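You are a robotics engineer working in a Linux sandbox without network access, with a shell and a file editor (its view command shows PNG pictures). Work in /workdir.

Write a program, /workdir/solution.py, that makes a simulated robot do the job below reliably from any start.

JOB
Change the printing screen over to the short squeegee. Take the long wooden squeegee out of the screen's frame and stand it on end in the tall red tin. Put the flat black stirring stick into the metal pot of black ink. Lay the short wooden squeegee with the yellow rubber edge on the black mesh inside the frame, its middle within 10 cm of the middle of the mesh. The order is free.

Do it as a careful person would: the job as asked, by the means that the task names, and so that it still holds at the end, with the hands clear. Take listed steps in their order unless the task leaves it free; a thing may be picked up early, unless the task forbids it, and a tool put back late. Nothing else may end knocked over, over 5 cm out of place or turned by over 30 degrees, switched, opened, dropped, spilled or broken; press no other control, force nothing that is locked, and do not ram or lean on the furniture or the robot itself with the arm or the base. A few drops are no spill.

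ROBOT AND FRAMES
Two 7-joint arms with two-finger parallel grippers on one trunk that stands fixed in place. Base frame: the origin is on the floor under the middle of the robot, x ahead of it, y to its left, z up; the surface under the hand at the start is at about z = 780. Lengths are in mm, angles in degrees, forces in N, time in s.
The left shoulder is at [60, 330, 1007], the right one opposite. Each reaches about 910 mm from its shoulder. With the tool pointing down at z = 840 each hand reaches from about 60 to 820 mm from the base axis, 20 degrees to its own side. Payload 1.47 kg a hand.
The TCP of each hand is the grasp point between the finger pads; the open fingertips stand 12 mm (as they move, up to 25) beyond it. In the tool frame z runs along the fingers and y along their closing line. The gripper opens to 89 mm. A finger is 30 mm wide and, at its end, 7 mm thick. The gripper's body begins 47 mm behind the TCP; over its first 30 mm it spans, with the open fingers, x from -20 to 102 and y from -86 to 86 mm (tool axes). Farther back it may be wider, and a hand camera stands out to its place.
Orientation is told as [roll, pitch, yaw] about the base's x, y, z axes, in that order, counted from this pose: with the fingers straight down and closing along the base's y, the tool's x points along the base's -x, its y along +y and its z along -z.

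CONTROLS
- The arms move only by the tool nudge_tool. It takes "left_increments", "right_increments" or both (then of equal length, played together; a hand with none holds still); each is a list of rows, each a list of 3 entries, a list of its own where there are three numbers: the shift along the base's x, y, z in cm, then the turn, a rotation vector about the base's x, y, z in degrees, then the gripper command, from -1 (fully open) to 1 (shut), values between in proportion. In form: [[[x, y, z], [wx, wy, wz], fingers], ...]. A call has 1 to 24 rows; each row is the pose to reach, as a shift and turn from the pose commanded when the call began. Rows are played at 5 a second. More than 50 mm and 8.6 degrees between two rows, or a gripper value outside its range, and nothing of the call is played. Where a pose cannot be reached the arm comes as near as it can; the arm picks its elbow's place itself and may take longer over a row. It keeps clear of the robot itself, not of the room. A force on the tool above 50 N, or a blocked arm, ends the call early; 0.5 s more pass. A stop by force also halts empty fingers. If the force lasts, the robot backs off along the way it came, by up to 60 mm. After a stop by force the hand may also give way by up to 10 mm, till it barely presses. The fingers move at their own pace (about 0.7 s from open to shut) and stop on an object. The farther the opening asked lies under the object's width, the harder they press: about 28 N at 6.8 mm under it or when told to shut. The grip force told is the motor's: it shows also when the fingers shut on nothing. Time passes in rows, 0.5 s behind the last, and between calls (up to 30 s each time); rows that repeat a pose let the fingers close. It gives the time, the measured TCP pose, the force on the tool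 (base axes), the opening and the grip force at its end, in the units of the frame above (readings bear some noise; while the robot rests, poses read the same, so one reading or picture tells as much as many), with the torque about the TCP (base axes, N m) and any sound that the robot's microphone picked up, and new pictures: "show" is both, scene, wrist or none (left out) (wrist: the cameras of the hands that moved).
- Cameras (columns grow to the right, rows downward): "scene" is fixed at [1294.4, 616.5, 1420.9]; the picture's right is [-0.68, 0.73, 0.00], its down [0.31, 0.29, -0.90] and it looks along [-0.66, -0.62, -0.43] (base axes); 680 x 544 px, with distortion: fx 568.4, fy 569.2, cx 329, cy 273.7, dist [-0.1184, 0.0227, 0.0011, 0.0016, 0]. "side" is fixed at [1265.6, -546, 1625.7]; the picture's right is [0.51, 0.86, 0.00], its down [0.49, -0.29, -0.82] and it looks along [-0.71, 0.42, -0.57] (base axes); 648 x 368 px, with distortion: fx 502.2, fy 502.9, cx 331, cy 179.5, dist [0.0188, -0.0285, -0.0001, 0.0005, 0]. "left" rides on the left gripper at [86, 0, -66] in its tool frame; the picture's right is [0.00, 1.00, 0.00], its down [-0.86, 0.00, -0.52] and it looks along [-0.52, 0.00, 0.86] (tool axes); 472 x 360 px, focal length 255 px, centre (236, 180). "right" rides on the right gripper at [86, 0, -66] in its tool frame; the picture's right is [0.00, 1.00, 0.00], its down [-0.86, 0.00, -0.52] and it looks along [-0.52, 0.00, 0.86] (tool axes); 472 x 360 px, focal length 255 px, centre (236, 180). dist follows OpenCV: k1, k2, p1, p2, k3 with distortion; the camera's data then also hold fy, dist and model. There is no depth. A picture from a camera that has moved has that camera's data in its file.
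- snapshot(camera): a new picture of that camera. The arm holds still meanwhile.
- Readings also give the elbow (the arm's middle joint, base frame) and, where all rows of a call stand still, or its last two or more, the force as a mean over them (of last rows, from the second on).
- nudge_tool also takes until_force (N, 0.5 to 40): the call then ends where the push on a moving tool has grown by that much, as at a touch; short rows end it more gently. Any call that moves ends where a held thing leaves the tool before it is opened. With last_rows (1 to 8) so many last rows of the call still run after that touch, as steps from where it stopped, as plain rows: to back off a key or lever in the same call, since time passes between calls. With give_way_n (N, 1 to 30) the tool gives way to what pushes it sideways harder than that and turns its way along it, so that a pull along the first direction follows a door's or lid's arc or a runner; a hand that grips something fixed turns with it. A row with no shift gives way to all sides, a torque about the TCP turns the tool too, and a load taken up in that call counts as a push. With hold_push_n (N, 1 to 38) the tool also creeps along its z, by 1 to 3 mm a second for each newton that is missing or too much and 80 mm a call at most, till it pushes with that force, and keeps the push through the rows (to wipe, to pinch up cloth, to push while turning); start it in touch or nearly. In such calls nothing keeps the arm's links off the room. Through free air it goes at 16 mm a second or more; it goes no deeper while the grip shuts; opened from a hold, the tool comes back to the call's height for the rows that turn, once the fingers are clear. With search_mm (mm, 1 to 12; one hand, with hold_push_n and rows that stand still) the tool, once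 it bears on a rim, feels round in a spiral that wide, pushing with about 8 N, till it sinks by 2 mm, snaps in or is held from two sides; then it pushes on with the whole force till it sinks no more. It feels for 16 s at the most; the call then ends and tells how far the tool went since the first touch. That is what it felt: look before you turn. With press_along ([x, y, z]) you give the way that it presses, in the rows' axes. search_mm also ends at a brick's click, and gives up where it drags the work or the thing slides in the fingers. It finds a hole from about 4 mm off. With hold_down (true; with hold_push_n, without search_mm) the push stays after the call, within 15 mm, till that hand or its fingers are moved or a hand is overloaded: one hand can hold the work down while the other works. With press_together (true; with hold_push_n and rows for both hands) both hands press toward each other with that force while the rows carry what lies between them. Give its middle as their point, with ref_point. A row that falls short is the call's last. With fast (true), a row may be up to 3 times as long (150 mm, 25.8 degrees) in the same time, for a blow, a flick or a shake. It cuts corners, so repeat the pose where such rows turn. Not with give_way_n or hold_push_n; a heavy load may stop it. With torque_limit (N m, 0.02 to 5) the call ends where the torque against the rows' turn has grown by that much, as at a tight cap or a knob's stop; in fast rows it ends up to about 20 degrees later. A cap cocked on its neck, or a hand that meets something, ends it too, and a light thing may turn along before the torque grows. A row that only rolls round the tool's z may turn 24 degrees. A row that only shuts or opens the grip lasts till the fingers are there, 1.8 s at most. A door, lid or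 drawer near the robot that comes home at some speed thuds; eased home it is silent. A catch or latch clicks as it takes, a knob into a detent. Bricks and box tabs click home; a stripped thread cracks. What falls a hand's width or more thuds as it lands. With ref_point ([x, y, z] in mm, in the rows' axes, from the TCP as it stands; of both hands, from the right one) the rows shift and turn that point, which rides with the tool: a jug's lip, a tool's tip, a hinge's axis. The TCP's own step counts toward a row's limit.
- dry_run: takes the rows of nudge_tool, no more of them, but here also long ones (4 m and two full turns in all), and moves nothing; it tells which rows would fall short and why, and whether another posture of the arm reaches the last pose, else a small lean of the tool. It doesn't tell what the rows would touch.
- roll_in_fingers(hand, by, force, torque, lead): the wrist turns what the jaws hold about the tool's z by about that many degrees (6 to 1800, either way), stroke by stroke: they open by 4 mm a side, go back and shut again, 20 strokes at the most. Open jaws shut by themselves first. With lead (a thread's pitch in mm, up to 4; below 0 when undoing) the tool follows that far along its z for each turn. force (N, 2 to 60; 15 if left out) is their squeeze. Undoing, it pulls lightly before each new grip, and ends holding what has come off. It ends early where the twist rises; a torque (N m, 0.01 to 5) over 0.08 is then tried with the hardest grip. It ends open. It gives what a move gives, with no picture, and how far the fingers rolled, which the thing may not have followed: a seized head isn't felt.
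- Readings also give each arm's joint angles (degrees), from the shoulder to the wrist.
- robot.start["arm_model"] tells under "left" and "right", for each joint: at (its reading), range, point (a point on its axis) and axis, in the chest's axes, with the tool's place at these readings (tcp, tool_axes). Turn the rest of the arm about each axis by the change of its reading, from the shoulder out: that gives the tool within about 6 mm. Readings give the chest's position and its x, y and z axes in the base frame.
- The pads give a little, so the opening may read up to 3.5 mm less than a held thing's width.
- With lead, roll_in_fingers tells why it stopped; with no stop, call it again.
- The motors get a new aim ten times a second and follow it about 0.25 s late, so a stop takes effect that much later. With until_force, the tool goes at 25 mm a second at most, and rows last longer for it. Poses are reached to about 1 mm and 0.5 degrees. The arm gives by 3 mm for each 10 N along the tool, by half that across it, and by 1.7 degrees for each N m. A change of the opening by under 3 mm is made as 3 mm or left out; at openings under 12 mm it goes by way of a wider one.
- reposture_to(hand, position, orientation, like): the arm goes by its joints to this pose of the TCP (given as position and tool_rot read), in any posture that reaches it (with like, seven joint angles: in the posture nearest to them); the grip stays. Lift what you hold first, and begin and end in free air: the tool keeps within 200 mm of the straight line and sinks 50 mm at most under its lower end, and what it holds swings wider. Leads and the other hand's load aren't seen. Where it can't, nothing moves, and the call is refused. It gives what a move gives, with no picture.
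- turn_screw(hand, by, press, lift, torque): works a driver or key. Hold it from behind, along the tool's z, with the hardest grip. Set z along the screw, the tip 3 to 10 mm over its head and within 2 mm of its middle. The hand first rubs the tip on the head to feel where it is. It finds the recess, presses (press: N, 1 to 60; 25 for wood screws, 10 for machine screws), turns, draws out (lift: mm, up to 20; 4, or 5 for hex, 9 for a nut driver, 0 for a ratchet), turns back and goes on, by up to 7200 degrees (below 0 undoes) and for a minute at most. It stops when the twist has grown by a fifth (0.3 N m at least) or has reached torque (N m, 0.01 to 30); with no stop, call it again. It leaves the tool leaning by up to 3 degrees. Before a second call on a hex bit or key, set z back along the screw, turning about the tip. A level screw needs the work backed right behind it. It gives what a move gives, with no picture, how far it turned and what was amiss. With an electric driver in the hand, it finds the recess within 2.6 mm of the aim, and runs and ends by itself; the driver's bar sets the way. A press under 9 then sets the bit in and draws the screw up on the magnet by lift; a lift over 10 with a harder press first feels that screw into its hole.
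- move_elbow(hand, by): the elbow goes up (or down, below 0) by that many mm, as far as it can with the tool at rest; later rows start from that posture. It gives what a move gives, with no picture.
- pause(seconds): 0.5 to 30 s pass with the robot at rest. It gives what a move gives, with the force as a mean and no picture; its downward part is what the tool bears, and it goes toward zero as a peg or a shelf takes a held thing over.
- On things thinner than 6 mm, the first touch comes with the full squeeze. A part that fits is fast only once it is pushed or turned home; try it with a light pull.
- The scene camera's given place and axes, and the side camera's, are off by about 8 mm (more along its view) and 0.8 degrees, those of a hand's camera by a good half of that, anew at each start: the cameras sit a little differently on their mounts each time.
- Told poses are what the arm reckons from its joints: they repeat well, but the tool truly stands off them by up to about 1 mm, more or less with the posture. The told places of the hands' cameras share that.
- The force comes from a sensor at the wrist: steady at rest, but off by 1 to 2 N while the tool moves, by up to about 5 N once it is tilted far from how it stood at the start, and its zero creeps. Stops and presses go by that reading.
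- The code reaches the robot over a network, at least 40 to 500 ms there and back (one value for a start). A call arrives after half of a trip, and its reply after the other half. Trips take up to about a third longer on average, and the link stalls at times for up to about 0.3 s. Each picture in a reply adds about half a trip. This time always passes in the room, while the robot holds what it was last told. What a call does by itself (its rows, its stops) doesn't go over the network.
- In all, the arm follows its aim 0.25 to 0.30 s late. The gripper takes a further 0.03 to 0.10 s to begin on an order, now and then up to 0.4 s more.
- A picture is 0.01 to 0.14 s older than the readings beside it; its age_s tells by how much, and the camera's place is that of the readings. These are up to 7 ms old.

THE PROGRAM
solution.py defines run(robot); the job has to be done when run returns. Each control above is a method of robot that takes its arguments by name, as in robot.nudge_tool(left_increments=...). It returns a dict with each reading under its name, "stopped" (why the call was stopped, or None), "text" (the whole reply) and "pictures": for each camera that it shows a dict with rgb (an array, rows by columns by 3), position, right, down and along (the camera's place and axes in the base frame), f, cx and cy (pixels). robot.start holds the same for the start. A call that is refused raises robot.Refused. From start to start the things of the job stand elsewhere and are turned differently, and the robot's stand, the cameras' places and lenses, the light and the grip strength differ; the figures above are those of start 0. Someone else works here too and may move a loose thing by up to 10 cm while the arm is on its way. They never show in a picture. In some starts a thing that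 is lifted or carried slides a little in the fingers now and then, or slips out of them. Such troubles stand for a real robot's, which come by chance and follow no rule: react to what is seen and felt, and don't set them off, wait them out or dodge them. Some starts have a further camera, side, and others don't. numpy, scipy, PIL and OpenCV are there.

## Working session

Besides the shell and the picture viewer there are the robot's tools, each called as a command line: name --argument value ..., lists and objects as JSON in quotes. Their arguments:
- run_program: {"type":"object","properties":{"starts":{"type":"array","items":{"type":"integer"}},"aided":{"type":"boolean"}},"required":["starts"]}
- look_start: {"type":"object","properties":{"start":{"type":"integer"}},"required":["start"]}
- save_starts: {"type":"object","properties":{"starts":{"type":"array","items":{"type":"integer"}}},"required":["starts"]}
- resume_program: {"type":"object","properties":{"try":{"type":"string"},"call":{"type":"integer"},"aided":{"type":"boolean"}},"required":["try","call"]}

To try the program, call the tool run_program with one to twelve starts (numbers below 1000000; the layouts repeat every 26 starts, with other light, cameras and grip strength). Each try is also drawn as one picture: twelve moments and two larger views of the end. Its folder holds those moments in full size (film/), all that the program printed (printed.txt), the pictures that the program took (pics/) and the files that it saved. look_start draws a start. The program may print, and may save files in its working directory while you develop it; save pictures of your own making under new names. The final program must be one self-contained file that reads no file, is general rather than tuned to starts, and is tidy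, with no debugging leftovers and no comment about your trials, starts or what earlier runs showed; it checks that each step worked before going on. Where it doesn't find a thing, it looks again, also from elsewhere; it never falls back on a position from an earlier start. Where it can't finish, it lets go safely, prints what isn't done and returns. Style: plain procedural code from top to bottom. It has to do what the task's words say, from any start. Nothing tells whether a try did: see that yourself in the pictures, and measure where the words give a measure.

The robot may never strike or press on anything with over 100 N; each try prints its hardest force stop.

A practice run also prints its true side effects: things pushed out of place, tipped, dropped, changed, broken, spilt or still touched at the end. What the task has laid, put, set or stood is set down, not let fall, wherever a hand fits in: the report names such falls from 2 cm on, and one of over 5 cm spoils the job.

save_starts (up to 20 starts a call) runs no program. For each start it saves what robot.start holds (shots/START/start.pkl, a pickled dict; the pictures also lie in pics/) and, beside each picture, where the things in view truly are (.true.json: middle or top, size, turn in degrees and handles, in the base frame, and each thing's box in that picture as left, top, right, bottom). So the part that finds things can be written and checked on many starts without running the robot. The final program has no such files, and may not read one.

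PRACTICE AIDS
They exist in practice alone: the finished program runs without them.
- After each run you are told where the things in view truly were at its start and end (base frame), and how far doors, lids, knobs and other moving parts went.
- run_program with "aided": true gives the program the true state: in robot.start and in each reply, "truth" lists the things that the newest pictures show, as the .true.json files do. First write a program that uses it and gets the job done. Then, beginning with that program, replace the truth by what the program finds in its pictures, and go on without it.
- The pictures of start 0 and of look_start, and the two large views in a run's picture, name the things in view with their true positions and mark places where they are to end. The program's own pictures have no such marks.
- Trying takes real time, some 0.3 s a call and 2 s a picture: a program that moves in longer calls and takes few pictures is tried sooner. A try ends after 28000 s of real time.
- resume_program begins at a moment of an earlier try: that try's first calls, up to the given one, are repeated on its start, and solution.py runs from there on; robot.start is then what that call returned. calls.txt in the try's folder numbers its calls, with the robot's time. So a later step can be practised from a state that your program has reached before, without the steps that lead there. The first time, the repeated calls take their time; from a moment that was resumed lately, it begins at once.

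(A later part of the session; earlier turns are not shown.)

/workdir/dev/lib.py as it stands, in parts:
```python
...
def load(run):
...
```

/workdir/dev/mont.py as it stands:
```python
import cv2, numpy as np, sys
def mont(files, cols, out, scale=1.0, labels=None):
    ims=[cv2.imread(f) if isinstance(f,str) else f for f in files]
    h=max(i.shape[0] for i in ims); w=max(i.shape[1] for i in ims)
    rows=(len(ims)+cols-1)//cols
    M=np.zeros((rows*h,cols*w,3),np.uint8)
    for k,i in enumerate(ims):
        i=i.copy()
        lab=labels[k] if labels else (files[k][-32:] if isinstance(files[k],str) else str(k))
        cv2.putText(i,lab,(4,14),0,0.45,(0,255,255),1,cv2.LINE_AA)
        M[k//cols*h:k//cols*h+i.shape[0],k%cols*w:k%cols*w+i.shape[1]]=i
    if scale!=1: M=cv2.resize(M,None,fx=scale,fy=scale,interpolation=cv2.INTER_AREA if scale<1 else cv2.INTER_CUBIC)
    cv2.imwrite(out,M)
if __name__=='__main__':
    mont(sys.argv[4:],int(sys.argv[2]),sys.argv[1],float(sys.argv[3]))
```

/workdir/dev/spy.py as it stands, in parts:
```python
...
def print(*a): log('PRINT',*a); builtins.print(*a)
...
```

```bash
cd /workdir && cat parts/50_look.py parts/70_run.py
```

```text
# ---------------------------------------------------------------- looking about

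def other_hand(hand):
    return HANDS[hand == "left"]


def look_pose(target, angle, slant, distance):
    """Tool pose whose camera sees the target from this far, looking `slant` off the vertical toward the heading."""
    axes = tool_axes(angle, slant + CAMERA_TILT)
    sight = heading(angle) * np.sin(np.radians(slant)) - UP * np.cos(np.radians(slant))
    return target - distance * sight - axes @ CAMERA_PLACE, axes


def look_at(robot, hand, target, choices):
    """Aim the hand's camera at the target from the easiest of these choices (heading, slant, distance, cost)."""
    poses = [look_pose(target, *choice[:3]) for choice in choices]
    other = other_hand(hand)
    centres, radii = arm_spheres(other, [joint_angles(other), *arms[other]["planned"]], WIDE_OPEN, np.zeros((0, 4)))
    costs = []
    for pose, choice in zip(poses, choices):
        sight = np.linspace(target, pose_from(pose, (CAMERA_PLACE, np.eye(3)))[0], 12)[:, None, None]
        free = (np.linalg.norm(centres - sight, axis=3) - radii).min()
        costs.append(choice[3] + 0.6 * max(60 - free, 0))
    go_to_best(robot, hand, poses, np.array(costs))


def survey(robot):
    """Pictures of the whole work place from every free hand."""
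    views = []
    for hand in HANDS:
        if arms[hand]["held"]:
            continue
        make_room(robot, hand)
        side = np.sign(arms[hand]["points"][0][1])
        for x, y, angle, slant, distance in SURVEY:
            try:
                look_at(robot, hand, np.array([x, side * y, table["z"]]),
                        [(side * (angle + off), slant, distance, abs(off) / 4) for off in (0, -20, 20)])
            except Setback:
                continue
            views.append(take_view(robot, hand))
    return views


def make_room(robot, hand):
    """Get the other hand out of the way, unless it holds something."""
    if not arms[other_hand(hand)]["held"]:
        park(robot, other_hand(hand))


def look_round(robot, target, slant=15):
    """Two pictures of this spot from different sides and at about this slant, by the nearer free hand."""
    hand = min(HANDS, key=lambda h: np.linalg.norm(arms[h]["points"][0] - target) + 1e4 * bool(arms[h]["held"]))
    make_room(robot, hand)
    outward, views = target - arms[hand]["points"][0], []
    for side in (-1, 1):
        angle = np.degrees(np.arctan2(outward[1], outward[0])) + 35 * side
        try:
            look_at(robot, hand, target, [(angle + off, s, distance, abs(off) / 3 + abs(s - slant))
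                                          for off in (-30, 0, 30) for s in (0, 15, 30, 45) for distance in (430, 520)])
        except Setback:
            continue
        views.append(take_view(robot, hand))
    return views


def find_nearby(robot, name):
    """Look for a thing round its last place; tells whether it is there."""
    return name in world and locate(name, look_round(robot, place_of(name, 20)), world[name][:2], (280, 280))


def find_anywhere(robot, name):
    """Search the whole table; after each search that was in vain, a fainter find is followed up."""
    if not locate(name, survey(robot), *WORK_PLACE, leeway=0.03 * min(tried[name, "search"], 3)):
        tried[name, "search"] += 1
        raise Setback("the %s can't be found" % TITLE[name])


def watch(robot, hand, vessel, angle):
    """Put the free hand where its camera sees the vessel, and what this hand holds over it from half aside."""
    choices = []
    for a, slant, distance in product(range(0, 360, 15), (25, 40, 55), (380, 470, 560)):
        face_on, edge_on = heading(a - angle)[:2] ** 4
        choices.append((a, slant, distance, 35 * face_on + 12 * edge_on + abs(slant - 40) / 2 + distance / 15))
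    look_at(robot, other_hand(hand), place_of(vessel, RIM_HEIGHT[vessel] + 30), choices)

# ---------------------------------------------------------------- the whole task

def find_everything(robot):
    """Calibrate the cameras and find the things; one that these pictures don't show is sought when its turn comes."""
    views = survey(robot)
    calibrate(views)
    if not locate("frame", views, *WORK_PLACE):
        raise Setback("the screen can't be found")
    for name in ("long", "short", "stick", "tin", "pot"):
        locate(name, views, *WORK_PLACE)


def back_off(robot):
    """After a setback: note what has slipped out, and bring the hands up from the work."""
    for hand in HANDS:
        arm = arms[hand]
        arm["planned"] = []
        if arm["held"]:
            nudge(robot, hand, [arm["aim"]] * 4)
        if arm["held"] and now[hand + "_grip_width"] < 2.5:
            print("The %s is no longer in the hand." % TITLE[arm["held"]])
            world[arm["held"]] = pose_place(pose_from(measured_pose(hand), arm["hold"]))
            arm.update(held=None, load=np.zeros((0, 4)), opening=5.0)
        lowest = end_height(hand) if arm["held"] else arm["aim"][0][2] - table["z"]
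        if lowest < 140:
            shift(robot, hand, (140 - lowest) * UP, step=12)
        if not arm["held"] and arm["opening"] < WIDE_OPEN:
            set_fingers(robot, hand, WIDE_OPEN)


def take_stock(robot, name):
    """Look afresh at a thing and at where it belongs; tells whether it stands in its vessel already."""
    target = TARGET[name]
    if target != "frame" and not find_nearby(robot, target):
        find_anywhere(robot, target)
    if holder_of(name):
        return False
    askew, found, views = None, False, []
    for slant in (15, 45):
        if name in world and not (askew or found):
            views += look_round(robot, place_of(name, 20), slant)
            askew = askew_pose(name, views, world[name][:2], (240, 240))
            found = not askew and locate(name, views, world[name][:2], (280, 280))
    if not found and target != "frame" and stands_in(name, look_round(robot, place_of(target, 100))):
        world.pop(name, None)
        world[name + " in " + target] = world[target]
        return True
    if askew:
        (tip_over if askew[1][2, 1] > 0.85 else draw_clear)(robot, name, askew)
        raise Setback("the %s did not lie flat" % TITLE[name])
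    if not found:
        find_anywhere(robot, name)
    world.pop(name + " in " + target, None)
    return False


def put_back(robot, hand):
    """Set down what the hand holds where it was taken from."""
    name, way_back = arms[hand]["held"], arms[hand]["way_back"]
    tried.update(arms[hand]["ways"])
    make_room(robot, hand)
    go_to_best(robot, hand, [raised(way_back[0], 20)])
    glide(robot, hand, way_back + [raised(way_back[-1], -3)], step=5, until_force=8)
    world[name] = pose_place(pose_from(measured_pose(hand), arms[hand]["hold"]))
    set_fingers(robot, hand, opening_for(name))
    shift(robot, hand, 130 * UP, step=12)


def attempt(robot, step, *details):
    """Carry out a step; after a setback, say what it was and back off.  Tells whether the step went through."""
    try:
        step(robot, *details)
        return True
    except (Setback, robot.Refused) as setback:
        print("Setback: %s." % setback)
    try:
        back_off(robot)
    except robot.Refused as refusal:
        print("Backing off was refused: %s" % refusal)
    return False


def do_job(robot, name, look_first):
    if look_first or name not in world or TARGET[name] not in world:
        if take_stock(robot, name):
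            return
    JOBS[name](robot)


def run(robot):
    note(robot.start)
    read_arm_models(robot.start)
    tries = {name: 0 for name in JOBS}
    if any(attempt(robot, find_everything) for _ in range(2)):
        while tries and min(tries.values()) < MOST_TRIES:
            name = min(tries, key=lambda job: (not holder_of(job), tries[job] // 2))
            if attempt(robot, do_job, name, tries[name] > 0):
                del tries[name]
                continue
            tries[name] += 1
            if tries[name] == MOST_TRIES - 4:
                world.pop(name, None)    # so that it is sought all over the table
            if holder_of(name) and tries[name] % 3 == 0:
                attempt(robot, put_back, holder_of(name))
    for hand in HANDS:
        if arms[hand]["held"]:
            attempt(robot, put_back, hand)
        attempt(robot, park, hand)
    for name in tries:
        print("Not done: the %s is not known to be in the %s." % (TITLE[name], TITLE[TARGET[name]]))
    if not tries:
        print("All three things are in their places.")
```

```bash
cd /workdir && cat parts/30_see.py parts/40_find.py
```

```text
# ---------------------------------------------------------------- pictures

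def camera_pose(view, mount=None):
    """Place and axes (right, down, along) of a picture's camera, with the hand's calibration."""
    mount = arms[view["hand"]]["mount"] if mount is None else mount
    return (view["position"] + view["axes"] @ mount[:3],
            view["axes"] @ Rotation.from_rotvec(mount[3:], degrees=True).as_matrix())


def project(view, points):
    """Column, row and depth of points in a picture."""
    position, axes = camera_pose(view)
    local = (points - position) @ axes
    depth = np.maximum(local[..., 2], 1e-3)
    return local[..., :2] / depth[..., None] * view["f"] + view["centre"], depth


def take_view(robot, hand):
    return make_view(hand, robot.snapshot(camera=hand)["pictures"][hand])


def make_view(hand, picture):
    """A picture with its camera's data, and the spheres of the arms and of their loads as they stood."""
    bodies, loads = [], []
    for h in HANDS:
        centres, radii = arm_spheres(h, joint_angles(h), now[h + "_grip_width"], arms[h]["load"])
        spheres, count = np.column_stack([centres[0], radii]), len(radii) - len(arms[h]["load"])
        bodies.append(spheres[9:51] if h == hand else spheres[:count])
        loads.append(spheres[count:])
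    axes = np.column_stack([picture[key] for key in ("right", "down", "along")])
    return {"hand": hand, "rgb": picture["rgb"], "log": np.log(picture["rgb"].astype(np.float32) + 25),
            "position": np.array(picture["position"], float), "axes": Rotation.from_matrix(axes).as_matrix(),
            "f": picture["f"], "centre": np.array([picture["cx"], picture["cy"]], float) - 0.5,
            "bodies": np.vstack(bodies), "loads": np.vstack(loads)}


def depth_of_robot(view, with_loads=True):
    """For each pixel, how far away the robot is there."""
    spheres = np.vstack([view["bodies"], view["loads"]]) if with_loads else view["bodies"]
    pixels, depths = project(view, spheres[:, :3])
    image = np.full(view["rgb"].shape[:2], 1e5, np.float32)
    for k in np.argsort(-depths):
        if depths[k] > spheres[k, 3] + 10:
            radius = int(view["f"] * (spheres[k, 3] + 4) / depths[k])
            cv2.circle(image, pixels[k].astype(int).tolist(), radius, float(depths[k]), -1)
    return image


def ray_meetings(views, matches, mounts):
    """For matched pixels (picture, picture, pixel, pixel): how far their rays miss, in pixels, and where they meet."""
    poses = [camera_pose(view, mounts[HANDS.index(view["hand"])]) for view in views]
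    origins, rays = [], []
    for index, pixels in ((matches[:, 0].astype(int), matches[:, 2:4]), (matches[:, 1].astype(int), matches[:, 4:6])):
        centre, f = (np.array([view[key] for view in views])[index] for key in ("centre", "f"))
        ray = np.einsum("nij,nj->ni", np.array([a for _, a in poses])[index], np.column_stack([pixels - centre, f]))
        origins.append(np.array([p for p, _ in poses])[index])
        rays.append(ray / np.linalg.norm(ray, axis=1, keepdims=True))
    normal, base = np.cross(*rays), origins[1] - origins[0]
    sine = np.linalg.norm(normal, axis=1) + 1e-6
    reach = [np.sum(np.cross(base, ray) * normal, 1) / sine ** 2 for ray in rays[::-1]]
    miss = np.sum(base * normal, 1) / sine / np.hypot(*reach) * f
    return miss, origins[0] + reach[0][:, None] * rays[0], sine


def calibrate(views):
    """Find how the cameras sit on the hands, and the table's height, from marks seen in several pictures."""
    sift, marks, matches = cv2.SIFT_create(1500, contrastThreshold=0.02, enable_precise_upscale=True), [], []
    for view in views:
        grey = cv2.normalize(view["log"].mean(2), None, 0, 255, cv2.NORM_MINMAX).astype(np.uint8)
        marks.append(sift.detectAndCompute(grey, (depth_of_robot(view) > 1e4).astype(np.uint8)))
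    for i, (points_i, looks_i) in enumerate(marks):
        for j, (points_j, looks_j) in enumerate(marks[:i]):
            if min(len(points_i), len(points_j)) > 1:
                matches += [(i, j, *points_i[a.queryIdx].pt, *points_j[a.trainIdx].pt)
                            for a, b in cv2.BFMatcher().knnMatch(looks_i, looks_j, k=2) if a.distance < 0.8 * b.distance]
    if not matches:
        raise Setback("the cameras show nothing of the table")
    matches, mounts = np.array(matches), np.zeros(12)
    for limit in (9.0, 1.5):
        miss, points, sine = ray_meetings(views, matches, mounts.reshape(2, 6))
        matches = matches[(abs(miss) < limit) & (sine > 0.1) & (abs(points[:, 2] - table["z"] - 30) < 120)]
        if len(matches) < 100:
            raise Setback("the cameras could not be calibrated")
        mounts = least_squares(lambda m: np.append(ray_meetings(views, matches, m.reshape(2, 6))[0],
                                                   0.3 * m / np.tile([5, 5, 5, 0.5, 0.5, 0.5], 2)),
                               mounts, loss="cauchy", f_scale=limit / 4).x
    for hand, mount in zip(HANDS, mounts.reshape(2, 6)):
        arms[hand]["mount"] = mount
    heights = ray_meetings(views, matches, mounts.reshape(2, 6))[1][:, 2]
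    levels = table["z"] + np.arange(-40, 40)
    level = levels[np.argmax((abs(heights - levels[:, None]) < 2).sum(1))]
    table["z"] = float(np.median(heights[abs(heights - level) < 3]))


def sample(view, points, robot_depth):
    """The picture's log colours at these points (rows by columns by 3), and which of them it shows."""
    pixels, depths = project(view, points)
    pixels = np.clip(pixels, -10, 1e4).astype(np.float32)
    shown = cv2.remap(robot_depth, pixels, None, cv2.INTER_NEAREST, borderValue=0) > depths
    return cv2.remap(view["log"], pixels, None, cv2.INTER_LINEAR, borderMode=cv2.BORDER_REPLICATE), shown


def top_view(views, xs, ys, z):
    """The log colours that the pictures agree on at this height (NaN where none shows the place)."""
    points = np.stack(np.broadcast_arrays(xs[:, None], ys, z), -1)
    layers = []
    for view in views:
        colours, shown = sample(view, points, depth_of_robot(view))
        if shown.any():
            layers.append(np.where(shown[..., None], colours, np.nan))
    if not layers:
        return np.full(points.shape, np.nan, np.float32)
    for _ in range(2):
        ranked = np.sort(layers, 0)
        count = np.isfinite(ranked).sum(0, keepdims=True)
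        image = sum(np.take_along_axis(ranked, k, 0)[0] for k in (np.maximum(count - 1, 0) // 2, count // 2)) / 2
        layers = [layer - np.nanmean(np.clip(layer - image, -0.4, 0.4), (0, 1)) for layer in layers]
    return image

# ---------------------------------------------------------------- shapes
#
# A shape is a list of probes on a thing's edges, in its own frame: u along it, v across it (toward a squeegee's
# blade), w through it.  A probe compares the log colours just inside and just outside the edge.

# How much a step in red, green and blue, and a step of any kind, speak for an edge.
WOOD = (2.0, 0.3, -1.7, 0.25)
YELLOW = (0.9, 0.7, -1.2, 0.0)
BRIGHT = (0.6, 0.6, 0.6, 0.0)
DARK = (-0.5, -0.5, -0.5, 0.0)
RED = (2.0, -1.0, -1.0, 0.0)
LIGHT_RED = (1.5, 0.5, 0.5, 0.0)
BLUE_BLACK = (-5.0, 0.0, 5.0, 0.4)
ANY = (0.0, 0.0, 0.0, 1.2)

# An outline shows the thing's side wall too, a border lies on its face, a rim is a thin line on its face.
OUTLINE, BORDER, RIM = 0, 1, 2

# For each thing: after how much of a turn it looks the same, the step of the search, the least rating to be believed.
LOOKS = {"frame": (180, 3, 0.3), "long": (360, 5, 0.54), "short": (360, 8, 0.42), "stick": (360, 5, 0.56),
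         "tin": (90, 10, 0.4), "pot": (360, 360, 0.42)}
STANDING_RATING = 0.36
HELD_RATING = 0.4


def edge(corners, count, half_thickness, contrast, weight, kind=OUTLINE):
    """Probes along a line that has the inside on its left."""
    corners = np.array(corners, float)
    sides = np.diff(corners, axis=0)
    lengths = np.linalg.norm(sides, axis=1)
    stations = (np.arange(count) + 0.5) / count * lengths.sum()
    k = np.searchsorted(np.cumsum(lengths), stations)
    along = sides[k] / lengths[k, None]
    points = corners[k + 1] - along * (np.cumsum(lengths)[k] - stations)[:, None]
    rest = np.tile([half_thickness, kind, weight / count, *contrast], (count, 1))
    return np.column_stack([points, along[:, 1], -along[:, 0], rest])


def rounded_square(half_u, half_v, rounding):
    corners = [np.array([su * (half_u - rounding), sv * (half_v - rounding)]) + rounding * heading(start + a)[:2]
               for su, sv, start in ((1, 1, 0), (-1, 1, 90), (-1, -1, 180), (1, -1, 270)) for a in range(5, 90, 10)]
    return corners + corners[:1]


def shape_of(name, aloft=False):
    """The probes of a thing; one that is aloft may have anything behind it."""
    if name == "frame":
        u, v = FRAME_LENGTH / 2, FRAME_WIDTH / 2
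        edges = [edge(rounded_square(u, v, 2), 60, FRAME_HEIGHT / 2, BRIGHT, 1),
                 edge(rounded_square(u - FRAME_BAR, v - FRAME_BAR, 2)[::-1], 60, FRAME_HEIGHT / 2 - 4, BRIGHT, 2)]
    elif name == "tin":
        wall, rim = (rounded_square(TIN_SIDE / 2 - d, TIN_SIDE / 2 - d, TIN_CORNER) for d in (0, 2))
        edges = [edge(wall, 48, TIN_HEIGHT / 2 - 2, RED, 2), edge(rim[::-1], 48, TIN_HEIGHT / 2, LIGHT_RED, 1, RIM)]
    elif name == "pot":
        rim, mouth = (rounded_square(*[POT_RADIUS - d] * 3) for d in (0.7, 2.5))
        edges = [edge(rim, 36, POT_HEIGHT / 2, BRIGHT, 1, RIM), edge(rim[::-1], 36, POT_HEIGHT / 2, BRIGHT, 1.5, RIM),
                 edge(mouth, 36, POT_HEIGHT / 2, DARK, 1, BORDER)]
    elif name == "stick":
        side = np.array([(-100, -9), (42, -9), (92, -14), (100, -14)]) - [0, 0.5 * aloft]
        edges = [edge(side, 30, 1.5, BLUE_BLACK, 3), edge(side[::-1] * [1, -1], 30, 1.5, BLUE_BLACK, 3),
                 edge([(100, -11), (100, 11)], 5, 2, BLUE_BLACK, 1), edge([(-100, 7), (-100, -7)], 4, 2.5, BLUE_BLACK, 1)]
    else:
        u, count = LENGTH[name] / 2, int(LENGTH[name] / 10)
        edges = [edge([(-u, -41.3), (u, -41.3)], count, 5, WOOD, 2), edge([(u, 7), (-u, 7)], count, 8, WOOD, 2, BORDER),
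                 edge([(u, -35), (u, -21)], 4, 11, WOOD, 0.5), edge([(u, -13), (u, 6)], 4, 7.5, WOOD, 0.5),
                 edge([(-u, -21), (-u, -35)], 4, 11, WOOD, 0.5), edge([(-u, 6), (-u, -13)], 4, 7.5, WOOD, 0.5)]
        if name == "short":
            edges += [edge([(u - 3, 22), (u - 3, 42), (3 - u, 42), (3 - u, 22)], 24, 3, YELLOW, 3),
                      edge([(4 - u, 19), (u - 4, 19)], 14, 7.5, YELLOW, 2, BORDER)]
        else:
            edges += [edge([(u - 4, 40.5), (4 - u, 40.5)], count, 3, ANY, 1),
                      edge([(u, 18.7), (-u, 18.7)], count, 8, ANY, 0.6, BORDER)]
    probes = np.vstack(edges)
    probes[:, 6] /= probes[:, 6].sum()
    if aloft:
        outline = probes[:, 5] == OUTLINE
        probes[outline, 7:] = 0.4 * probes[outline, 7:] + 0.55 * np.array(ANY)
    return probes


def probe_points(probes, gap):
    """Where the inner and the outer colour are read (u, v), about `gap` from the edge."""
    inner = probes[:, :2] - np.where(probes[:, 5] == RIM, 0, gap)[:, None] * probes[:, 2:4]
    return inner, inner + 2 * np.reshape(gap, (-1, 1)) * probes[:, 2:4]


def response(steps, probes):
    """How much these steps in red, green and blue look like the probes' edges, from -1 to 1."""
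    return np.tanh(sum(step * probes[..., 7 + c] + abs(step) * probes[..., 10] for c, step in enumerate(steps)))


def lying_pose(name, place):
    """Middle and axes of a thing that rests at this x, y and heading."""
    height, roll = {"long": (10, -6), "short": (10, -6), "stick": (3.5, 0), "tin": (TIN_HEIGHT / 2, 0),
                    "pot": (POT_HEIGHT / 2, 0), "frame": (FRAME_HEIGHT / 2, 0)}[name]
    floor = table["z"] if name == "frame" else floor_under(place)
    return np.array([place[0], place[1], floor + height]), turn(UP, place[2]) @ turn([1, 0, 0], roll)


def pose_place(pose):
    return np.array([pose[0][0], pose[0][1], np.degrees(np.arctan2(pose[1][1, 0], pose[1][0, 0]))])


# ---------------------------------------------------------------- finding things

def rate_poses(probes, views, robot_depths, middles, axes, tolerance):
    """How well the pictures show the shape at each of these poses, and how much of it they show at the first."""
    total, weights, seen = np.zeros(len(middles)), 1e-9, np.zeros(len(probes), bool)
    for view, robot_depth in zip(views, robot_depths):
        camera = (camera_pose(view)[0] - middles[0]) @ axes[0]
        walled = (probes[:, 5] == OUTLINE) & (np.sum((camera[:2] - probes[:, :2]) * probes[:, 2:4], 1) > 0)
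        w = probes[:, 4] * np.sign(camera[2]) * np.where(walled, -1, 1)
        sight = np.column_stack([probes[:, :2], w]) - camera
        distance = np.linalg.norm(sight, axis=1)
        squint = np.sqrt(np.maximum(1 - (np.sum(sight[:, :2] * probes[:, 2:4], 1) / distance) ** 2, 0.05))
        gap = np.maximum(tolerance, 1.1 * distance / view["f"] / squint)
        local = np.vstack([np.column_stack([points, w]) for points in probe_points(probes, gap)])
        colours, shown = sample(view, middles[:, None] + local @ axes.transpose(0, 2, 1), robot_depth)
        shown = shown[0].reshape(2, -1).all(0)
        weight = shown * probes[:, 6] * abs(camera[2] - w) / distance ** 2
        total += response(np.moveaxis(colours[:, :len(probes)] - colours[:, len(probes):], 2, 0), probes) @ weight
        weights, seen = weights + weight.sum(), seen | shown
    return total / weights, probes[seen, 6].sum()


def fit(probes, views, pose, spans, pivot=None):
    """The best pose near this one, and its rating.

    The spans tell how far the pose may be off along and about u, v and w.  A thing that has a pivot is held or
    leans, and may turn about that point; any other keeps its way of resting on the table.
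    """
    robot_depths, chance = [depth_of_robot(view, pivot is None) for view in views], np.random.default_rng(0)
    frame = (pose[0], turn(UP, pose_place(pose)[2])) if pivot is None else (pivot, pose[1])
    middle, axes = pose_in(frame, pose)
    offset = np.zeros(6)
    for k in range(10):
        spread = np.array(spans) * 0.66 ** k
        count = 40 * np.count_nonzero(spans) if k < 9 else 0
        offsets = offset + np.vstack([np.zeros(6), chance.normal(size=(count, 6)) * spread])
        turns = frame[1] @ Rotation.from_rotvec(offsets[:, 3:], degrees=True).as_matrix()
        middles = frame[0] + offsets[:, :3] @ frame[1].T + turns @ middle
        ratings, seen = rate_poses(probes, views, robot_depths, middles, turns @ axes,
                                   min(0.7 * spread[:3].max(), 5) if count else 2.0)
        offset = offsets[np.argsort(-ratings)[:4]].mean(0)
    return (middles[0], turns[0] @ axes), ratings[0] * min(1, seen / probes[:, 6].sum() / 0.4)


def stick_may_lie(points):
    """Dark strips in and beside the frame look like the stick, so it is sought there only round its last place."""
    near_edge = place_of("frame") @ away_from_robot() - FRAME_LENGTH / 2
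    possible = points @ away_from_robot() < near_edge + 30
    if "stick" in world and place_of("stick") @ away_from_robot() > near_edge:
        possible |= np.linalg.norm(points[..., :2] - world["stick"][:2], axis=-1) < 150
    return possible


def search(name, views, middle, reach, rise=0.0):
    """The likeliest places (x, y, heading) of a resting thing, from a top view of the table round this middle."""
    angles = np.arange(0, *LOOKS[name][:2]) - 90
    probes, cell = shape_of(name)[::2].astype(np.float32), {"frame": 6.0, "long": 4.0}.get(name, 2.5)
    stride, margin = 1 if name == "pot" else 2, int(np.hypot(*probes[:, :2].T).max() / cell) + 6
    half = (np.array(reach) / cell).astype(int)
    xs, ys = (m + cell * np.arange(-h - margin, h + margin + 1) for m, h in zip(middle, half))
    image = top_view(views, xs, ys, lying_pose(name, [*middle[:2], 0])[0][2] + np.mean(probes[:, 4]) + rise)
    image, ratings = np.ascontiguousarray(np.moveaxis(image, 2, 0)), []
    for angle in angles:
        inner, outer = (np.rint(points @ turn(UP, angle)[:2, :2].T / cell).astype(int) + margin
                        for points in probe_points(probes, 1.6 * cell))
        total = 0
        for probe, *ends in zip(probes, inner, outer):
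            a, b = (image[:, i:i + 2 * half[0] + 1:stride, j:j + 2 * half[1] + 1:stride] for i, j in ends)
            total += probe[6] * np.nan_to_num(response(a - b, probe), copy=False)
        ratings.append(total)
    xs, ys = xs[margin:-margin:stride], ys[margin:-margin:stride]
    best, which, places = np.max(ratings, 0), np.argmax(ratings, 0), []
    if name == "stick":
        best[~stick_may_lie(np.stack(np.broadcast_arrays(xs[:, None], ys, 0), -1))] = -1
    for _ in range(4):
        i, j = np.unravel_index(best.argmax(), best.shape)
        places.append(np.array([xs[i], ys[j], angles[which[i, j]]]))
        cv2.circle(best, (int(j), int(i)), int(25 / cell / stride), -1, -1)
    return places


def flat_place(name, views, middle, reach):
    """The likeliest place of a thing that rests flat on the table or the mesh, and its rating."""
    places = search(name, views, middle, reach)
    if name == "stick":
        places += [place + [0, 0, 180] for place in places[:2]]
    places += [world[name]] if name in world else []
    spans = (4, 4, 0, 0, 0, 0 if name == "pot" else LOOKS[name][1] / 2)
    poses, ratings = zip(*[fit(shape_of(name), views, lying_pose(name, place), spans) for place in places])
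    best = np.argmax(np.add(ratings, [0] * (len(places) - 1) + [0.04 * (name in world)]))
    return pose_place(poses[best]), ratings[best]


def locate(name, views, middle, reach, leeway=0.0):
    """Look for a resting thing in these pictures and note its place; tells whether it is there."""
    place, rating = flat_place(name, views, middle, reach)
    if name in RIM_HEIGHT and name in world and np.hypot(*(place - world[name])[:2]) < 5:
        leeway = 0.1    # a vessel that shows just where it stood needs less proof
    if rating < LOOKS[name][2] - leeway:
        return False
    if name in world:
        symmetry = LOOKS[name][0]
        place[2] -= symmetry * np.round((place[2] - world[name][2]) / symmetry)
    world[name] = place
    return True


def leaning_guesses(name, views, middle, reach):
    """Poses in which a thing may lean on another, or lie on it."""
    tilts = list(product((0,) if name == "stick" else (-22, 0, 22), (-20, -10, 0, 10, 20), (0,)))
    guesses = []
    for place in search(name, views, middle, reach, 5) + search(name, views, middle, reach, 30):
        centre, axes = lying_pose(name, place)
        for roll, pitch, rise in tilts + [(0, 0, FRAME_HEIGHT)]:
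            rise += abs(np.sin(np.radians([roll, pitch]))) @ [WIDTH[name], LENGTH[name]] / 2
            guesses.append((centre + rise * UP, axes @ turn([0, 1, 0], pitch) @ turn([1, 0, 0], roll)))
    return guesses


def on_edge_guesses(name, views, middle, reach):
    """Poses in which a squeegee may stand on the back of its handle."""
    probes, robot_depths = shape_of(name)[::3], [depth_of_robot(view) for view in views]
    spots = [middle] + [middle + [x, y] for x, y in product(*(range(-r, r + 1, 7) for r in reach))]
    middles, found = np.array([[*spot, floor_under(spot) + WIDTH[name] / 2] for spot in spots]), []
    for angle in range(0, 360, 8):
        axes = turn(UP, angle) @ turn([1, 0, 0], 90)
        ratings, _ = rate_poses(probes, views, robot_depths, middles, axes[None], 6)
        found.append((ratings.max(), (middles[ratings.argmax()], axes)))
    return [pose for _, pose in sorted(found, key=lambda candidate: -candidate[0])[:6]]


def askew_pose(name, views, middle, reach):
    """The pose of a thing that does not lie flat; None unless that suits the pictures best."""
    guesses = leaning_guesses(name, views, middle, reach)
    if name != "stick":
        guesses += on_edge_guesses(name, views, middle, reach)
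    pose, rating = max((fit(shape_of(name), views, guess, (8, 6, 4, 6, 3, 4), guess[0]) for guess in guesses),
                       key=lambda found: found[1])
    lifted = pose[0][2] > lying_pose(name, pose[0] * [1, 1, 0])[0][2] + 5
    rival = max(LOOKS[name][2], flat_place(name, views, middle, reach)[1])
    return pose if lifted and rating > rival + 0.035 else None


def check_place(name, views, slack=0.0):
    """Find a thing again near its noted place; gives how far its ends are from where they were.

    Pictures that may not show its ends tell little of a lengthwise shift: one under the slack is passed over.
    """
    before, lengthwise = world[name], heading(world[name][2])
    if not locate(name, views, before[:2], (120, 120)):
        raise Setback("the %s is not where it was" % TITLE[name])
    along = (world[name] - before) @ lengthwise
    if abs(along) < slack:
        world[name] -= along * lengthwise
    change = world[name] - before
    return np.hypot(*change[:2]) + np.radians(abs(change[2])) * LENGTH.get(name, 100 * (name == "tin")) / 2


def rate_standing(probes, views, robot_depths, pose, tolerance):
    """Edges along the thing's outline speak for it, edges on what would be its plain face against it."""
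    face = probes[probes[:, 5] == OUTLINE]
    face[:, :2] -= 7 * face[:, 2:4]
    face[:, 7:] = 0.7 * np.array(ANY)
    ratings = []
    for view, robot_depth in zip(views, robot_depths):
        edges, seen = rate_poses(probes, [view], [robot_depth], pose[0][None], pose[1][None], tolerance)
        flecks, _ = rate_poses(face, [view], [robot_depth], pose[0][None], pose[1][None], 1.5)
        ratings.append((edges[0] - flecks[0]) * min(1, seen / probes[:, 6].sum() / 0.6))
    return sum(ratings) / max(len(views), 1)


def stick_in_pot(views):
    """Whether the pictures show the stick leaning over the pot's rim, whichever way and with either end up."""
    shape, robot_depths, guesses = shape_of("stick", aloft=True), [depth_of_robot(view) for view in views], []
    for angle, end in product(range(0, 360, 3), (1, -1)):
        axes = turn(UP, angle) @ turn([0, 1, 0], 44 - 90 * end)
        middle = place_of("pot", 6) - 38 * heading(angle) + end * axes[:, 0] * LENGTH["stick"] / 2
        probes = shape[middle[2] + shape[:, :2] @ axes[2, :2] > table["z"] + POT_HEIGHT + 8]
        guesses.append((rate_standing(probes, views, robot_depths, (middle, axes), 3), probes, (middle, axes)))
    guesses.sort(key=lambda guess: -guess[0])
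    poses = [(probes, fit(probes, views, pose, (2, 3, 3, 3, 1.5, 1.5), pose[0])[0]) for _, probes, pose in guesses[:5]]
    return max(rate_standing(probes, views, robot_depths, pose, 2) for probes, pose in poses) > STANDING_RATING


def long_in_tin(views):
    """Whether the pictures agree that wood stands in the tin's mouth, which is all dark red when empty."""
    grid, angle, shares = np.linspace(-40, 40, 25), world["tin"][2], []
    mouth = place_of("tin", TIN_HEIGHT) + grid[:, None, None] * heading(angle) + grid[:, None] * heading(angle + 90)
    for view in views:
        colours, shown = sample(view, mouth, depth_of_robot(view))
        if shown.mean() > 0.5:
            red, green, _ = colours[shown].T
            cast = np.median(view["log"][..., 0] - view["log"][..., 1])
            shares.append(np.mean((green > np.percentile(green, 10) + 0.25) & (red - green < cast + 0.35)))
    return min(shares, default=0) > 0.1


def stands_in(name, views):
    """Whether the pictures show the thing's vessel upright, and the thing sticking out of it."""
    vessel = TARGET[name]
    if not locate(vessel, views, world[vessel][:2], (120, 120)):
        return False
    return long_in_tin(views) if name == "long" else stick_in_pot(views)
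```

```bash
cd /workdir && cat dev/spy.py dev/drop.py dev/edge.py dev/ev.sh dev/lib.py; ls dev runs
```

```text
import builtins, pickle, time
np.set_printoptions(suppress=True,precision=1,linewidth=200)
_log=open('log.txt','w')
def log(*a): builtins.print(*a,file=_log,flush=True)
def print(*a): log('PRINT',*a); builtins.print(*a)
TT={"long":"long squeegee","short":"short squeegee","stick":"black ink stirrer","tin":"red tool tin","pot":"black ink pot","frame":"screen mesh"}
T={}; LAST={}; SHOTS=[]; CALLS=[]
class Spy:
    def __init__(s,r): s.r=r; s.Refused=r.Refused; s.start=r.start; s.n=0; s.take(r.start)
    def take(s,rep):
        for t in rep.get('truth',[]): T[t['name']]=t
    def __getattr__(s,k):
        def f(**kw):
            s.n+=1
            try: rep=getattr(s.r,k)(**kw)
            except s.Refused as e: log(s.n,k,'REFUSED',e); raise
            s.take(rep)
            h=kw.get('hand') or ('left' if 'left_increments' in kw else 'right' if 'right_increments' in kw else None)
            if k=='snapshot':
                c=kw['camera']; SHOTS.append(dict(n=s.n,cam=c,pic=rep['pictures'][c],now=dict(now),load={x:arms[x]['load'] for x in HANDS},T={n:T[v] for n,v in TT.items() if v in T})); log(s.n,'snap',c,'#%d'%(len(SHOTS)-1))
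            if h and h+'_position' in rep:
                p=np.array(rep[h+'_position']); R=Rotation.from_euler('xyz',rep[h+'_tool_rot'],degrees=True).as_matrix()@FINGERS_DOWN
                msg=''
                for n,v in TT.items():
                    if v not in T or n=='frame': continue
                    c=np.array(T[v]['centre']); loc=(c-p)@R
                    if n in LAST and np.linalg.norm(c-LAST[n][0])>2.5:
                        msg+=f" |{n} {c} y{T[v]['yaw']} t{T[v]['tilt']} {T[v]['foot_top_z']}"+(f" inhand {loc}"+(' SHIFT' if np.linalg.norm(loc-LAST[n][1])>3 else '') if arms[h]['held']==n else ' MOVED')
                    LAST[n]=(c,loc)
                extra={a:b for a,b in rep.items() if (not a.startswith(HANDS) or a.startswith(('left ','right '))) and a not in('t','stopped','text','truth','pictures','chest position','chest axes') and 'joints allow' not in a+str(b)}
                if extra: msg+=' EXTRA '+str(extra)[:160]
                log(s.n,rep.get('t'),k[:5],h[0],p,np.array(rep[h+'_tool_rot']),'q',np.array(rep[h+'_joint angles']).round().astype(int),'Fz',rep[h+'_wrist_force'][2],'w',rep[h+'_grip_width'],('STOP '+rep['stopped'].replace('the force on the tool changed by as much as was asked','touch').split('; the commanded')[0][:90]) if rep['stopped'] else '',msg)
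            return rep
        return f
def true_place(n):
    t=T.get(TT[n])
    if t is None: return None
    return np.array([t['top'][0],t['top'][1],0]) if n=='frame' else np.array([*t['centre'][:2],t['yaw']])
_fit=fit; FITS=[]
def fit(*a):
    r=_fit(*a); FITS.append(r); return r
def ids(views): return [i for v in views for i,s in enumerate(SHOTS) if s['pic']['rgb'] is v['rgb']]
def state(): return dict(world={k:np.array(v) for k,v in world.items()},held={h:(arms[h]['held'],arms[h].get('hold')) for h in HANDS},now=dict(now),T={n:T[v] for n,v in TT.items() if v in T})
def ratings(): return ' '.join('%.2f'%f[1] for f in FITS)
_locate=locate
def locate(name,views,middle,reach,leeway=0.0):
    FITS.clear(); CALLS.append(('locate',name,ids(views),(middle,reach),state())); t=time.time()
    r=_locate(name,views,middle,reach,leeway); tp=true_place(name); e=''
    if r and tp is not None:
        e=world[name]-tp; s=LOOKS[name][0] if name!='pot' else 1e-9; e[2]=(e[2]+s/2)%s-s/2
    log('LOCATE',name,ids(views)[:3],r,world.get(name),'err',e,ratings(),'%.1fs'%(time.time()-t)); return r
_check_hold=check_hold
def check_hold(hand,views,swings=(0,)):
    FITS.clear(); name=arms[hand]['held']; CALLS.append(('hold',hand,ids(views),swings,state()))
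    try: return _check_hold(hand,views,swings)
    finally:
        p,R=measured_pose(hand); e=''
        if TT[name] in T: e=arms[hand]['hold'][0]-(np.array(T[TT[name]]['centre'])-p)@R
        log('HOLD',name,ids(views),arms[hand]['hold'][0],'end',far_end(hand)[0],'bend %.1f'%far_end(hand)[1],'err',e,ratings())
_stands_in=stands_in
def stands_in(name,views):
    RS.clear(); CALLS.append(('stands',name,ids(views),TARGET[name],state())); r=_stands_in(name,views); log('STANDS',name,ids(views),r,'%.2f'%max(RS[-5:]+[0])); return r
_choose=choose_grasp
def choose_grasp(*a):
    r=_choose(*a); log('GRASP',a[0],r[0],r[1] and np.array(r[1])); return r
_run=run
def run(robot):
    robot=Spy(robot)
    try: _run(robot)
    finally: pickle.dump(dict(shots=SHOTS,start=robot.start,calls=CALLS),open('shots.pkl','wb'))
_rate_standing=rate_standing; RS=[]
def rate_standing(*a):
    r=_rate_standing(*a); RS.append(r); return r
_leaning=askew_pose
def askew_pose(name,views,middle,reach):
    FITS.clear(); CALLS.append(('askew',name,ids(views),(middle,reach),state())); r=_leaning(name,views,middle,reach); t=T.get(TT[name],{})
    log('LEANING',name,ids(views),r and r[0],r and np.degrees(np.arcsin(r[1][2,:2])),'best %.2f flat %.2f'%(max(f[1] for f in FITS),max(f[1] for f in FITS[-5:])),'true',t.get('centre'),t.get('tilt')); return r
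_way=way_into_the_open
def way_into_the_open(name,pose):
    r=_way(name,pose); log('DRAG',name,r); return r

# dev: let go of each thing once on purpose, somewhere along its way
DROPPED=set()
def _let_go(robot,hand):
    name=arms[hand]['held']; DROPPED.add(name)
    robot.nudge_tool(**{hand+'_increments':[[[0,0,0],[0,0,0],-1.0]]*3})
    note(robot.nudge_tool(**{hand+'_increments':[[[0,0,0],[0,0,0],1.0]]*4}))
    log('DROPPED',name,T.get(TT[name]))
    raise Setback('dropped on purpose')
def _rng(hand): return np.random.default_rng(int(abs(joint_angles(hand)).sum()*100)+SEED)
_travel=travel
def travel(robot,hand,goal):
    name=arms[hand]['held']
    if name and name not in DROPPED and name in DROP:
        start=joint_angles(hand); corner=joint_path(hand,goal)[0]
        q=start+np.linspace(0,1,60)[:,None]*(corner-start); P=forward(hand,q)[0][:,7]
        d=np.linalg.norm((P-P[0]),axis=1); want=_rng(hand).uniform(*{'short':(55,190),'long':(0,40),'stick':(10,150)}[name])
        _travel(robot,hand,q[np.argmin(abs(d-want))]); _let_go(robot,hand)
    _travel(robot,hand,goal)
_carry=carry
def carry(robot,hand,poses,step=25.0):
    if arms[hand]['held']=='long' and 'long' in DROP and 'long' not in DROPPED and len(poses)==5:
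        k=_rng(hand).integers(2,6)
        if k<5: _carry(robot,hand,poses[:k],step); _let_go(robot,hand)
    _carry(robot,hand,poses,step)
DROP=('short','stick'); SEED=0

# dev: drop the short squeegee where it is likely to hit the bar's outer edge
def travel(robot,hand,goal):
    name=arms[hand]['held']
    if name=='short' and name not in DROPPED:
        start=joint_angles(hand); corner=joint_path(hand,goal)[0]
        q=start+np.linspace(0,1,120)[:,None]*(corner-start); P,R,_=forward(hand,q); C=P[:,7]+R@arms[hand]['hold'][0]
        u=away_from_robot(); d=(C-place_of('frame'))@u+FRAME_LENGTH/2; want=_rng(hand).uniform(*SPAN); log('WANT',want)
        _travel(robot,hand,q[np.argmin(abs(d-want))]); _let_go(robot,hand)
    _travel(robot,hand,goal)
SPAN=(-45,75); DROP=('short',); del JOBS['stick']
#!/bin/bash
grep -h -E "$2" /workdir/runs/$1/log.txt | sed -E "s/'name': '[a-z ]*', //; s/'size': \[[0-9., ]*\], //; s/EXTRA.*//; s/q \[[^]]*\]//; s/stopped in row/row/; s/\((left|right) hand\)//; s/  +/ /g" | cut -c1-${3:-190}
import pickle,sys,numpy as np,time,json,glob,cv2
sys.path.insert(0,'/workdir/dev')
from mont import mont
np.set_printoptions(suppress=True,precision=1,linewidth=200)
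import os
exec(''.join(open(p).read() for p in sorted(glob.glob('/workdir/parts/[1-5]*.py'))))
TT={"long":"long squeegee","short":"short squeegee","stick":"black ink stirrer","tin":"red tool tin","pot":"black ink pot","frame":"screen mesh"}
def load(run):
    D=pickle.load(open(f'/workdir/runs/{run}/shots.pkl','rb'))
    world.clear(); now.clear(); table['z']=780.
    note(D['start']); read_arm_models(D['start'])
    V=[]
    for s in D['shots']:
        now.update(s['now']); 
        for h in HANDS: arms[h]['load']=s.get('load',{}).get(h,np.zeros((0,4)))
        v=make_view(s['cam'],s['pic']); v['T']=s['T']; v['n']=s['n']; v['now']=s['now']; V.append(v)
    return V
def truth(v,n):
    t=v['T'][n]
    if n=='frame': return np.array([t['top'][0],t['top'][1],0])
    return np.array([*t['centre'][:2],t['yaw']])
RUNS=[f'010_start{k}' for k in (0,1,2,3,4,5,6,7,8,9,10,12)]
def loadc(run):
    V=load(run); f=f'/workdir/runs/{run}/cal.pkl'
    if os.path.exists(f):
        m,z=pickle.load(open(f,'rb')); table['z']=z
        for h in HANDS: arms[h]['mount']=m[h]
    else:
        calibrate(V[:12]); pickle.dump(({h:arms[h]['mount'] for h in HANDS},table['z']),open(f,'wb'))
    return V
def show(M): return np.clip(np.nan_to_num(np.exp(M)-25),0,255).astype(np.uint8)[...,::-1].copy()
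exec(open('/workdir/parts/60_jobs.py').read())
def calls(run): return pickle.load(open(f'/workdir/runs/{run}/shots.pkl','rb'))['calls']
def restore(st):
    world.clear(); world.update({k:v.copy() for k,v in st['world'].items()}); now.update(st['now'])
    for h in HANDS:
        arms[h].update(held=None,load=np.zeros((0,4)))
        if st['held'][h][0]: set_hold(h,*st['held'][h])
def overlay(v,probes,pose,held=True,gain=1.0):
    im=np.clip(v['rgb'][...,::-1]*gain,0,255).astype(np.uint8).copy(); D=depth_of_robot(v,not held)
    cam=(camera_pose(v)[0]-pose[0])@pose[1]
    walled=(probes[:,5]==OUTLINE)&(np.sum((cam[:2]-probes[:,:2])*probes[:,2:4],1)>0)
    w=probes[:,4]*np.sign(cam[2])*np.where(walled,-1,1)
    P=pose[0]+np.column_stack([probes[:,:2],w])@pose[1].T
    px,_=project(v,P)
    for p,q in zip(px,probes):
        r,seen=rate_poses(q[None],[v],[D],pose[0][None],pose[1][None],2.0)
        if seen>0: cv2.circle(im,np.round(p).astype(int).tolist(),1,(0,255,0) if r[0]>0.5 else (0,255,255) if r[0]>0.2 else (0,0,255),-1)
    return im
dev:
aided.py
aided_run.py
base.py
build.sh
drop.py
droponly.py
edge.py
ev.sh
ex1.py
ex2.py
ex3.py
ex4.py
ex5.py
kin.py
lib.py
m1.png
m2.png
mont.py
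o.png
o_short,long.png
o_stick.png
only.py
ortho.py
replay.py
run_survey.py
shots.py
spy.py
t_askew.py
t_close.py
t_edge.py
t_edges.py
t_find.py
t_hold.py
t_hv.py
t_long.py
t_mouth.py
t_neg.py
t_slide.py
t_slip.py
t_st2.py
t_st3.py
t_st4.py
t_st5.py
t_stands.py
t_survey.py
t_sv.py
t_x.py

runs:
003_start4
004_start4
005_start4
006_start4
006_start5
006_start8
006_start9
007_start8
008_start4
009_start0
009_start1
009_start10
009_start2
009_start3
009_start5
009_start6
009_start7
010_start0
010_start1
010_start10
010_start12
010_start2
010_start3
010_start4
010_start5
010_start6
010_start7
010_start8
010_start9
011_start0
011_start4
012_start1
012_start10
012_start12
012_start2
012_start3
012_start5
012_start6
012_start7
012_start8
012_start9
013_start11
013_start13
013_start14
013_start15
013_start16
013_start17
013_start18
013_start19
013_start20
013_start21
013_start22
013_start23
014_start24
014_start25
014_start26
014_start27
014_start28
014_start29
014_start30
014_start31
014_start32
014_start33
015_start24
015_start30
015_start31
015_start32
017_start21
017_start32
018_start34
018_start35
018_start36
018_start37
018_start38
018_start39
018_start40
018_start41
018_start42
018_start43
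018_start44
018_start45
019_start30
019_start42
019_start46
```

```bash
cd /workdir && for r in runs/01[2389]_start*; do echo -n "$(basename $r) "; grep -h "LOCATE frame" $r/log.txt | head -1 | cut -c14-150; done; python3 - <<'P'
import pickle
D=pickle.load(open('/workdir/runs/019_start46/shots.pkl','rb'))
for t in D['start']['truth']: print(t)
P
```

```text
012_start1 [0, 1, 2] True [758.7  44.7  -1.5] err [-1.3 -3.3 -1.5] 0.44 0.27 0.40 0.37 3.1s
012_start10 [0, 1, 2] True [859.5  -8.2  -1.8] err [-0.5 -6.2 -1.8] 0.50 0.28 0.20 0.14 2.8s
012_start12 [0, 1, 2] True [809.7   4.6  -1.7] err [-0.3  6.6 -1.7] 0.43 0.30 0.23 0.14 4.0s
012_start2 [0, 1, 2] True [807.4  43.6  -1.6] err [-2.6 -4.4 -1.6] 0.48 0.28 0.47 0.17 3.5s
012_start3 [0, 1, 2] True [759.3  45.4  -1.5] err [-0.7 -2.6 -1.5] 0.43 0.26 0.20 0.27 3.3s
012_start5 [0, 1, 2] True [809.4  45.3  -1.5] err [-0.6 -2.7 -1.5] 0.47 0.30 0.23 0.14 2.3s
012_start6 [0, 1, 2] True [759.1  94.7  -1.5] err [-0.9 -3.3 -1.5] 0.43 0.29 0.18 0.37 2.1s
012_start7 [0, 1, 2] True [760.5  -7.5  -1.7] err [ 0.5 -5.5 -1.7] 0.42 0.21 0.38 0.27 2.1s
012_start8 [0, 1, 2] True [809.2  52.6  -1.9] err [-0.8  4.6 -1.9] 0.41 0.28 0.23 0.14 3.6s
012_start9 [0, 1, 2] True [809.6  42.1  -1.8] err [-0.4 -5.9 -1.8] 0.48 0.29 0.23 0.41 2.6s
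013_start11 [0, 1, 2] True [808.4  -8.   -1.8] err [-1.6 -6.  -1.8] 0.49 0.29 0.24 0.14 1.9s
013_start13 [0, 1, 2] True [809.6  50.9  -2. ] err [-0.4  2.9 -2. ] 0.42 0.28 0.23 0.14 2.3s
013_start14 [0, 1, 2] True [808.2  45.2  -1.6] err [-1.8 -2.8 -1.6] 0.47 0.26 0.34 0.41 2.8s
013_start15 [0, 1, 2] True [810.   52.4  -1.9] err [-0.   4.4 -1.9] 0.41 0.30 0.24 0.16 1.9s
013_start16 [0, 1, 2] True [808.4  51.2  -1.9] err [-1.6  3.2 -1.9] 0.42 0.29 0.35 0.13 2.5s
013_start17 [0, 1, 2] True [809.   61.9  -1.8] err [-1.  13.9 -1.8] 0.43 0.28 0.14 0.23 1.8s
013_start18 [0, 1, 2] True [810.7  53.8  -1.7] err [ 0.7  5.8 -1.7] 0.41 0.28 0.22 0.12 1.0s
013_start19 [0, 1, 2] True [809.8 140.6  -1.8] err [-0.2 -7.4 -1.8] 0.45 0.26 0.35 0.33 2.3s
013_start20 [0, 1, 2] True [808.8  -7.5  -1.8] err [-1.2 -5.5 -1.8] 0.47 0.27 0.23 0.12 3.0s
013_start21 [0, 1, 2] True [809.6  54.   -1.8] err [-0.4  6.  -1.8] 0.42 0.29 0.14 0.37 2.5s
013_start22 [0, 1, 2] True [858.5  -8.5  -1.9] err [-1.5 -6.5 -1.9] 0.50 0.24 0.30 0.42 2.1s
013_start23 [0, 1, 2] True [808.5   2.2  -2. ] err [-1.5  4.2 -2. ] 0.44 0.26 0.38 0.35 1.2s
018_start34 [0, 1, 2] True [808.2  42.4  -1.7] err [-1.8 -5.6 -1.7] 0.49 0.28 0.38 0.35 4.6s
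018_start35 [0, 1, 2] True [809.2  45.5  -1.5] err [-0.8 -2.5 -1.5] 0.48 0.26 0.22 0.36 1.3s
018_start36 [0, 1, 2] True [860.3  -8.1  -1.7] err [ 0.3 -6.1 -1.7] 0.50 0.27 0.13 0.20 2.8s
018_start37 [0, 1, 2] True [809.8  -6.   -1.8] err [-0.2 -4.  -1.8] 0.48 0.32 0.25 0.37 6.6s
018_start38 [0, 1, 2] True [809.6  -6.8  -1.7] err [-0.4 -4.8 -1.7] 0.46 0.30 0.24 0.36 2.9s
018_start39 [0, 1, 2] True [809.5  53.9  -1.9] err [-0.5  5.9 -1.9] 0.42 0.29 0.23 0.15 4.4s
018_start40 [0, 1, 2] True [809.3  52.8  -1.7] err [-0.7  4.8 -1.7] 0.39 0.31 0.24 0.34 4.4s
018_start41 [0, 1, 2] True [809.4  54.4  -1.7] err [-0.6  6.4 -1.7] 0.41 0.27 0.24 0.37 2.2s
018_start42 [0, 1, 2] True [808.6  44.5  -1.7] err [-1.4 -3.5 -1.7] 0.47 0.28 0.15 0.23 5.5s
018_start43 [0, 1, 2] True [808.   44.4  -1.6] err [-2.  -3.6 -1.6] 0.49 0.29 0.14 0.35 3.5s
018_start44 [0, 1, 2] True [808.7  45.3  -1.6] err [-1.3 -2.7 -1.6] 0.50 0.28 0.14 0.36 4.1s
018_start45 [0, 1, 2] True [808.3 142.6  -1.9] err [-1.7 -5.4 -1.9] 0.43 0.27 0.23 0.33 2.0s
019_start30 [0, 1, 2] True [809.4  52.1  -2. ] err [-0.6  4.1 -2. ] 0.42 0.28 0.22 0.14 1.0s
019_start42 [0, 1, 2] True [808.6  44.8  -1.7] err [-1.4 -3.2 -1.7] 0.47 0.28 0.15 0.23 1.0s
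019_start46 [0, 1, 2] True [808.5  -7.   -1.7] err [-1.5 -5.  -1.7] 0.47 0.23 0.13 0.28 0.9s
{'name': 'long squeegee', 'centre': [634.0, -2.0, 796.0], 'size': [295.0, 24.0, 82.0], 'yaw': -90.0, 'tilt': 84, 'foot_top_z': [780.0, 813.0]}
{'name': 'red tool tin', 'centre': [413.0, -519.0, 865.0], 'size': [102.0, 102.0, 170.0], 'yaw': -66.0, 'tilt': 0, 'foot_top_z': [780.0, 950.0]}
{'name': 'black ink stirrer', 'centre': [353.0, 89.0, 783.0], 'size': [200.0, 29.0, 7.0], 'yaw': 80.0, 'tilt': 0, 'foot_top_z': [780.0, 787.0]}
{'name': 'black ink pot', 'centre': [475.0, 173.0, 823.0], 'size': [95.0, 93.0, 85.0], 'yaw': -117.0, 'tilt': 0, 'foot_top_z': [780.0, 865.0]}
{'name': 'short squeegee', 'centre': [374.0, -145.0, 790.0], 'size': [150.0, 24.0, 82.0], 'yaw': -90.0, 'tilt': 84, 'foot_top_z': [774.0, 806.0]}
{'name': 'screen mesh', 'top': [810.0, -2.0, 786.0], 'size': [400.0, 480.0], 'yaw': -90.0}
```

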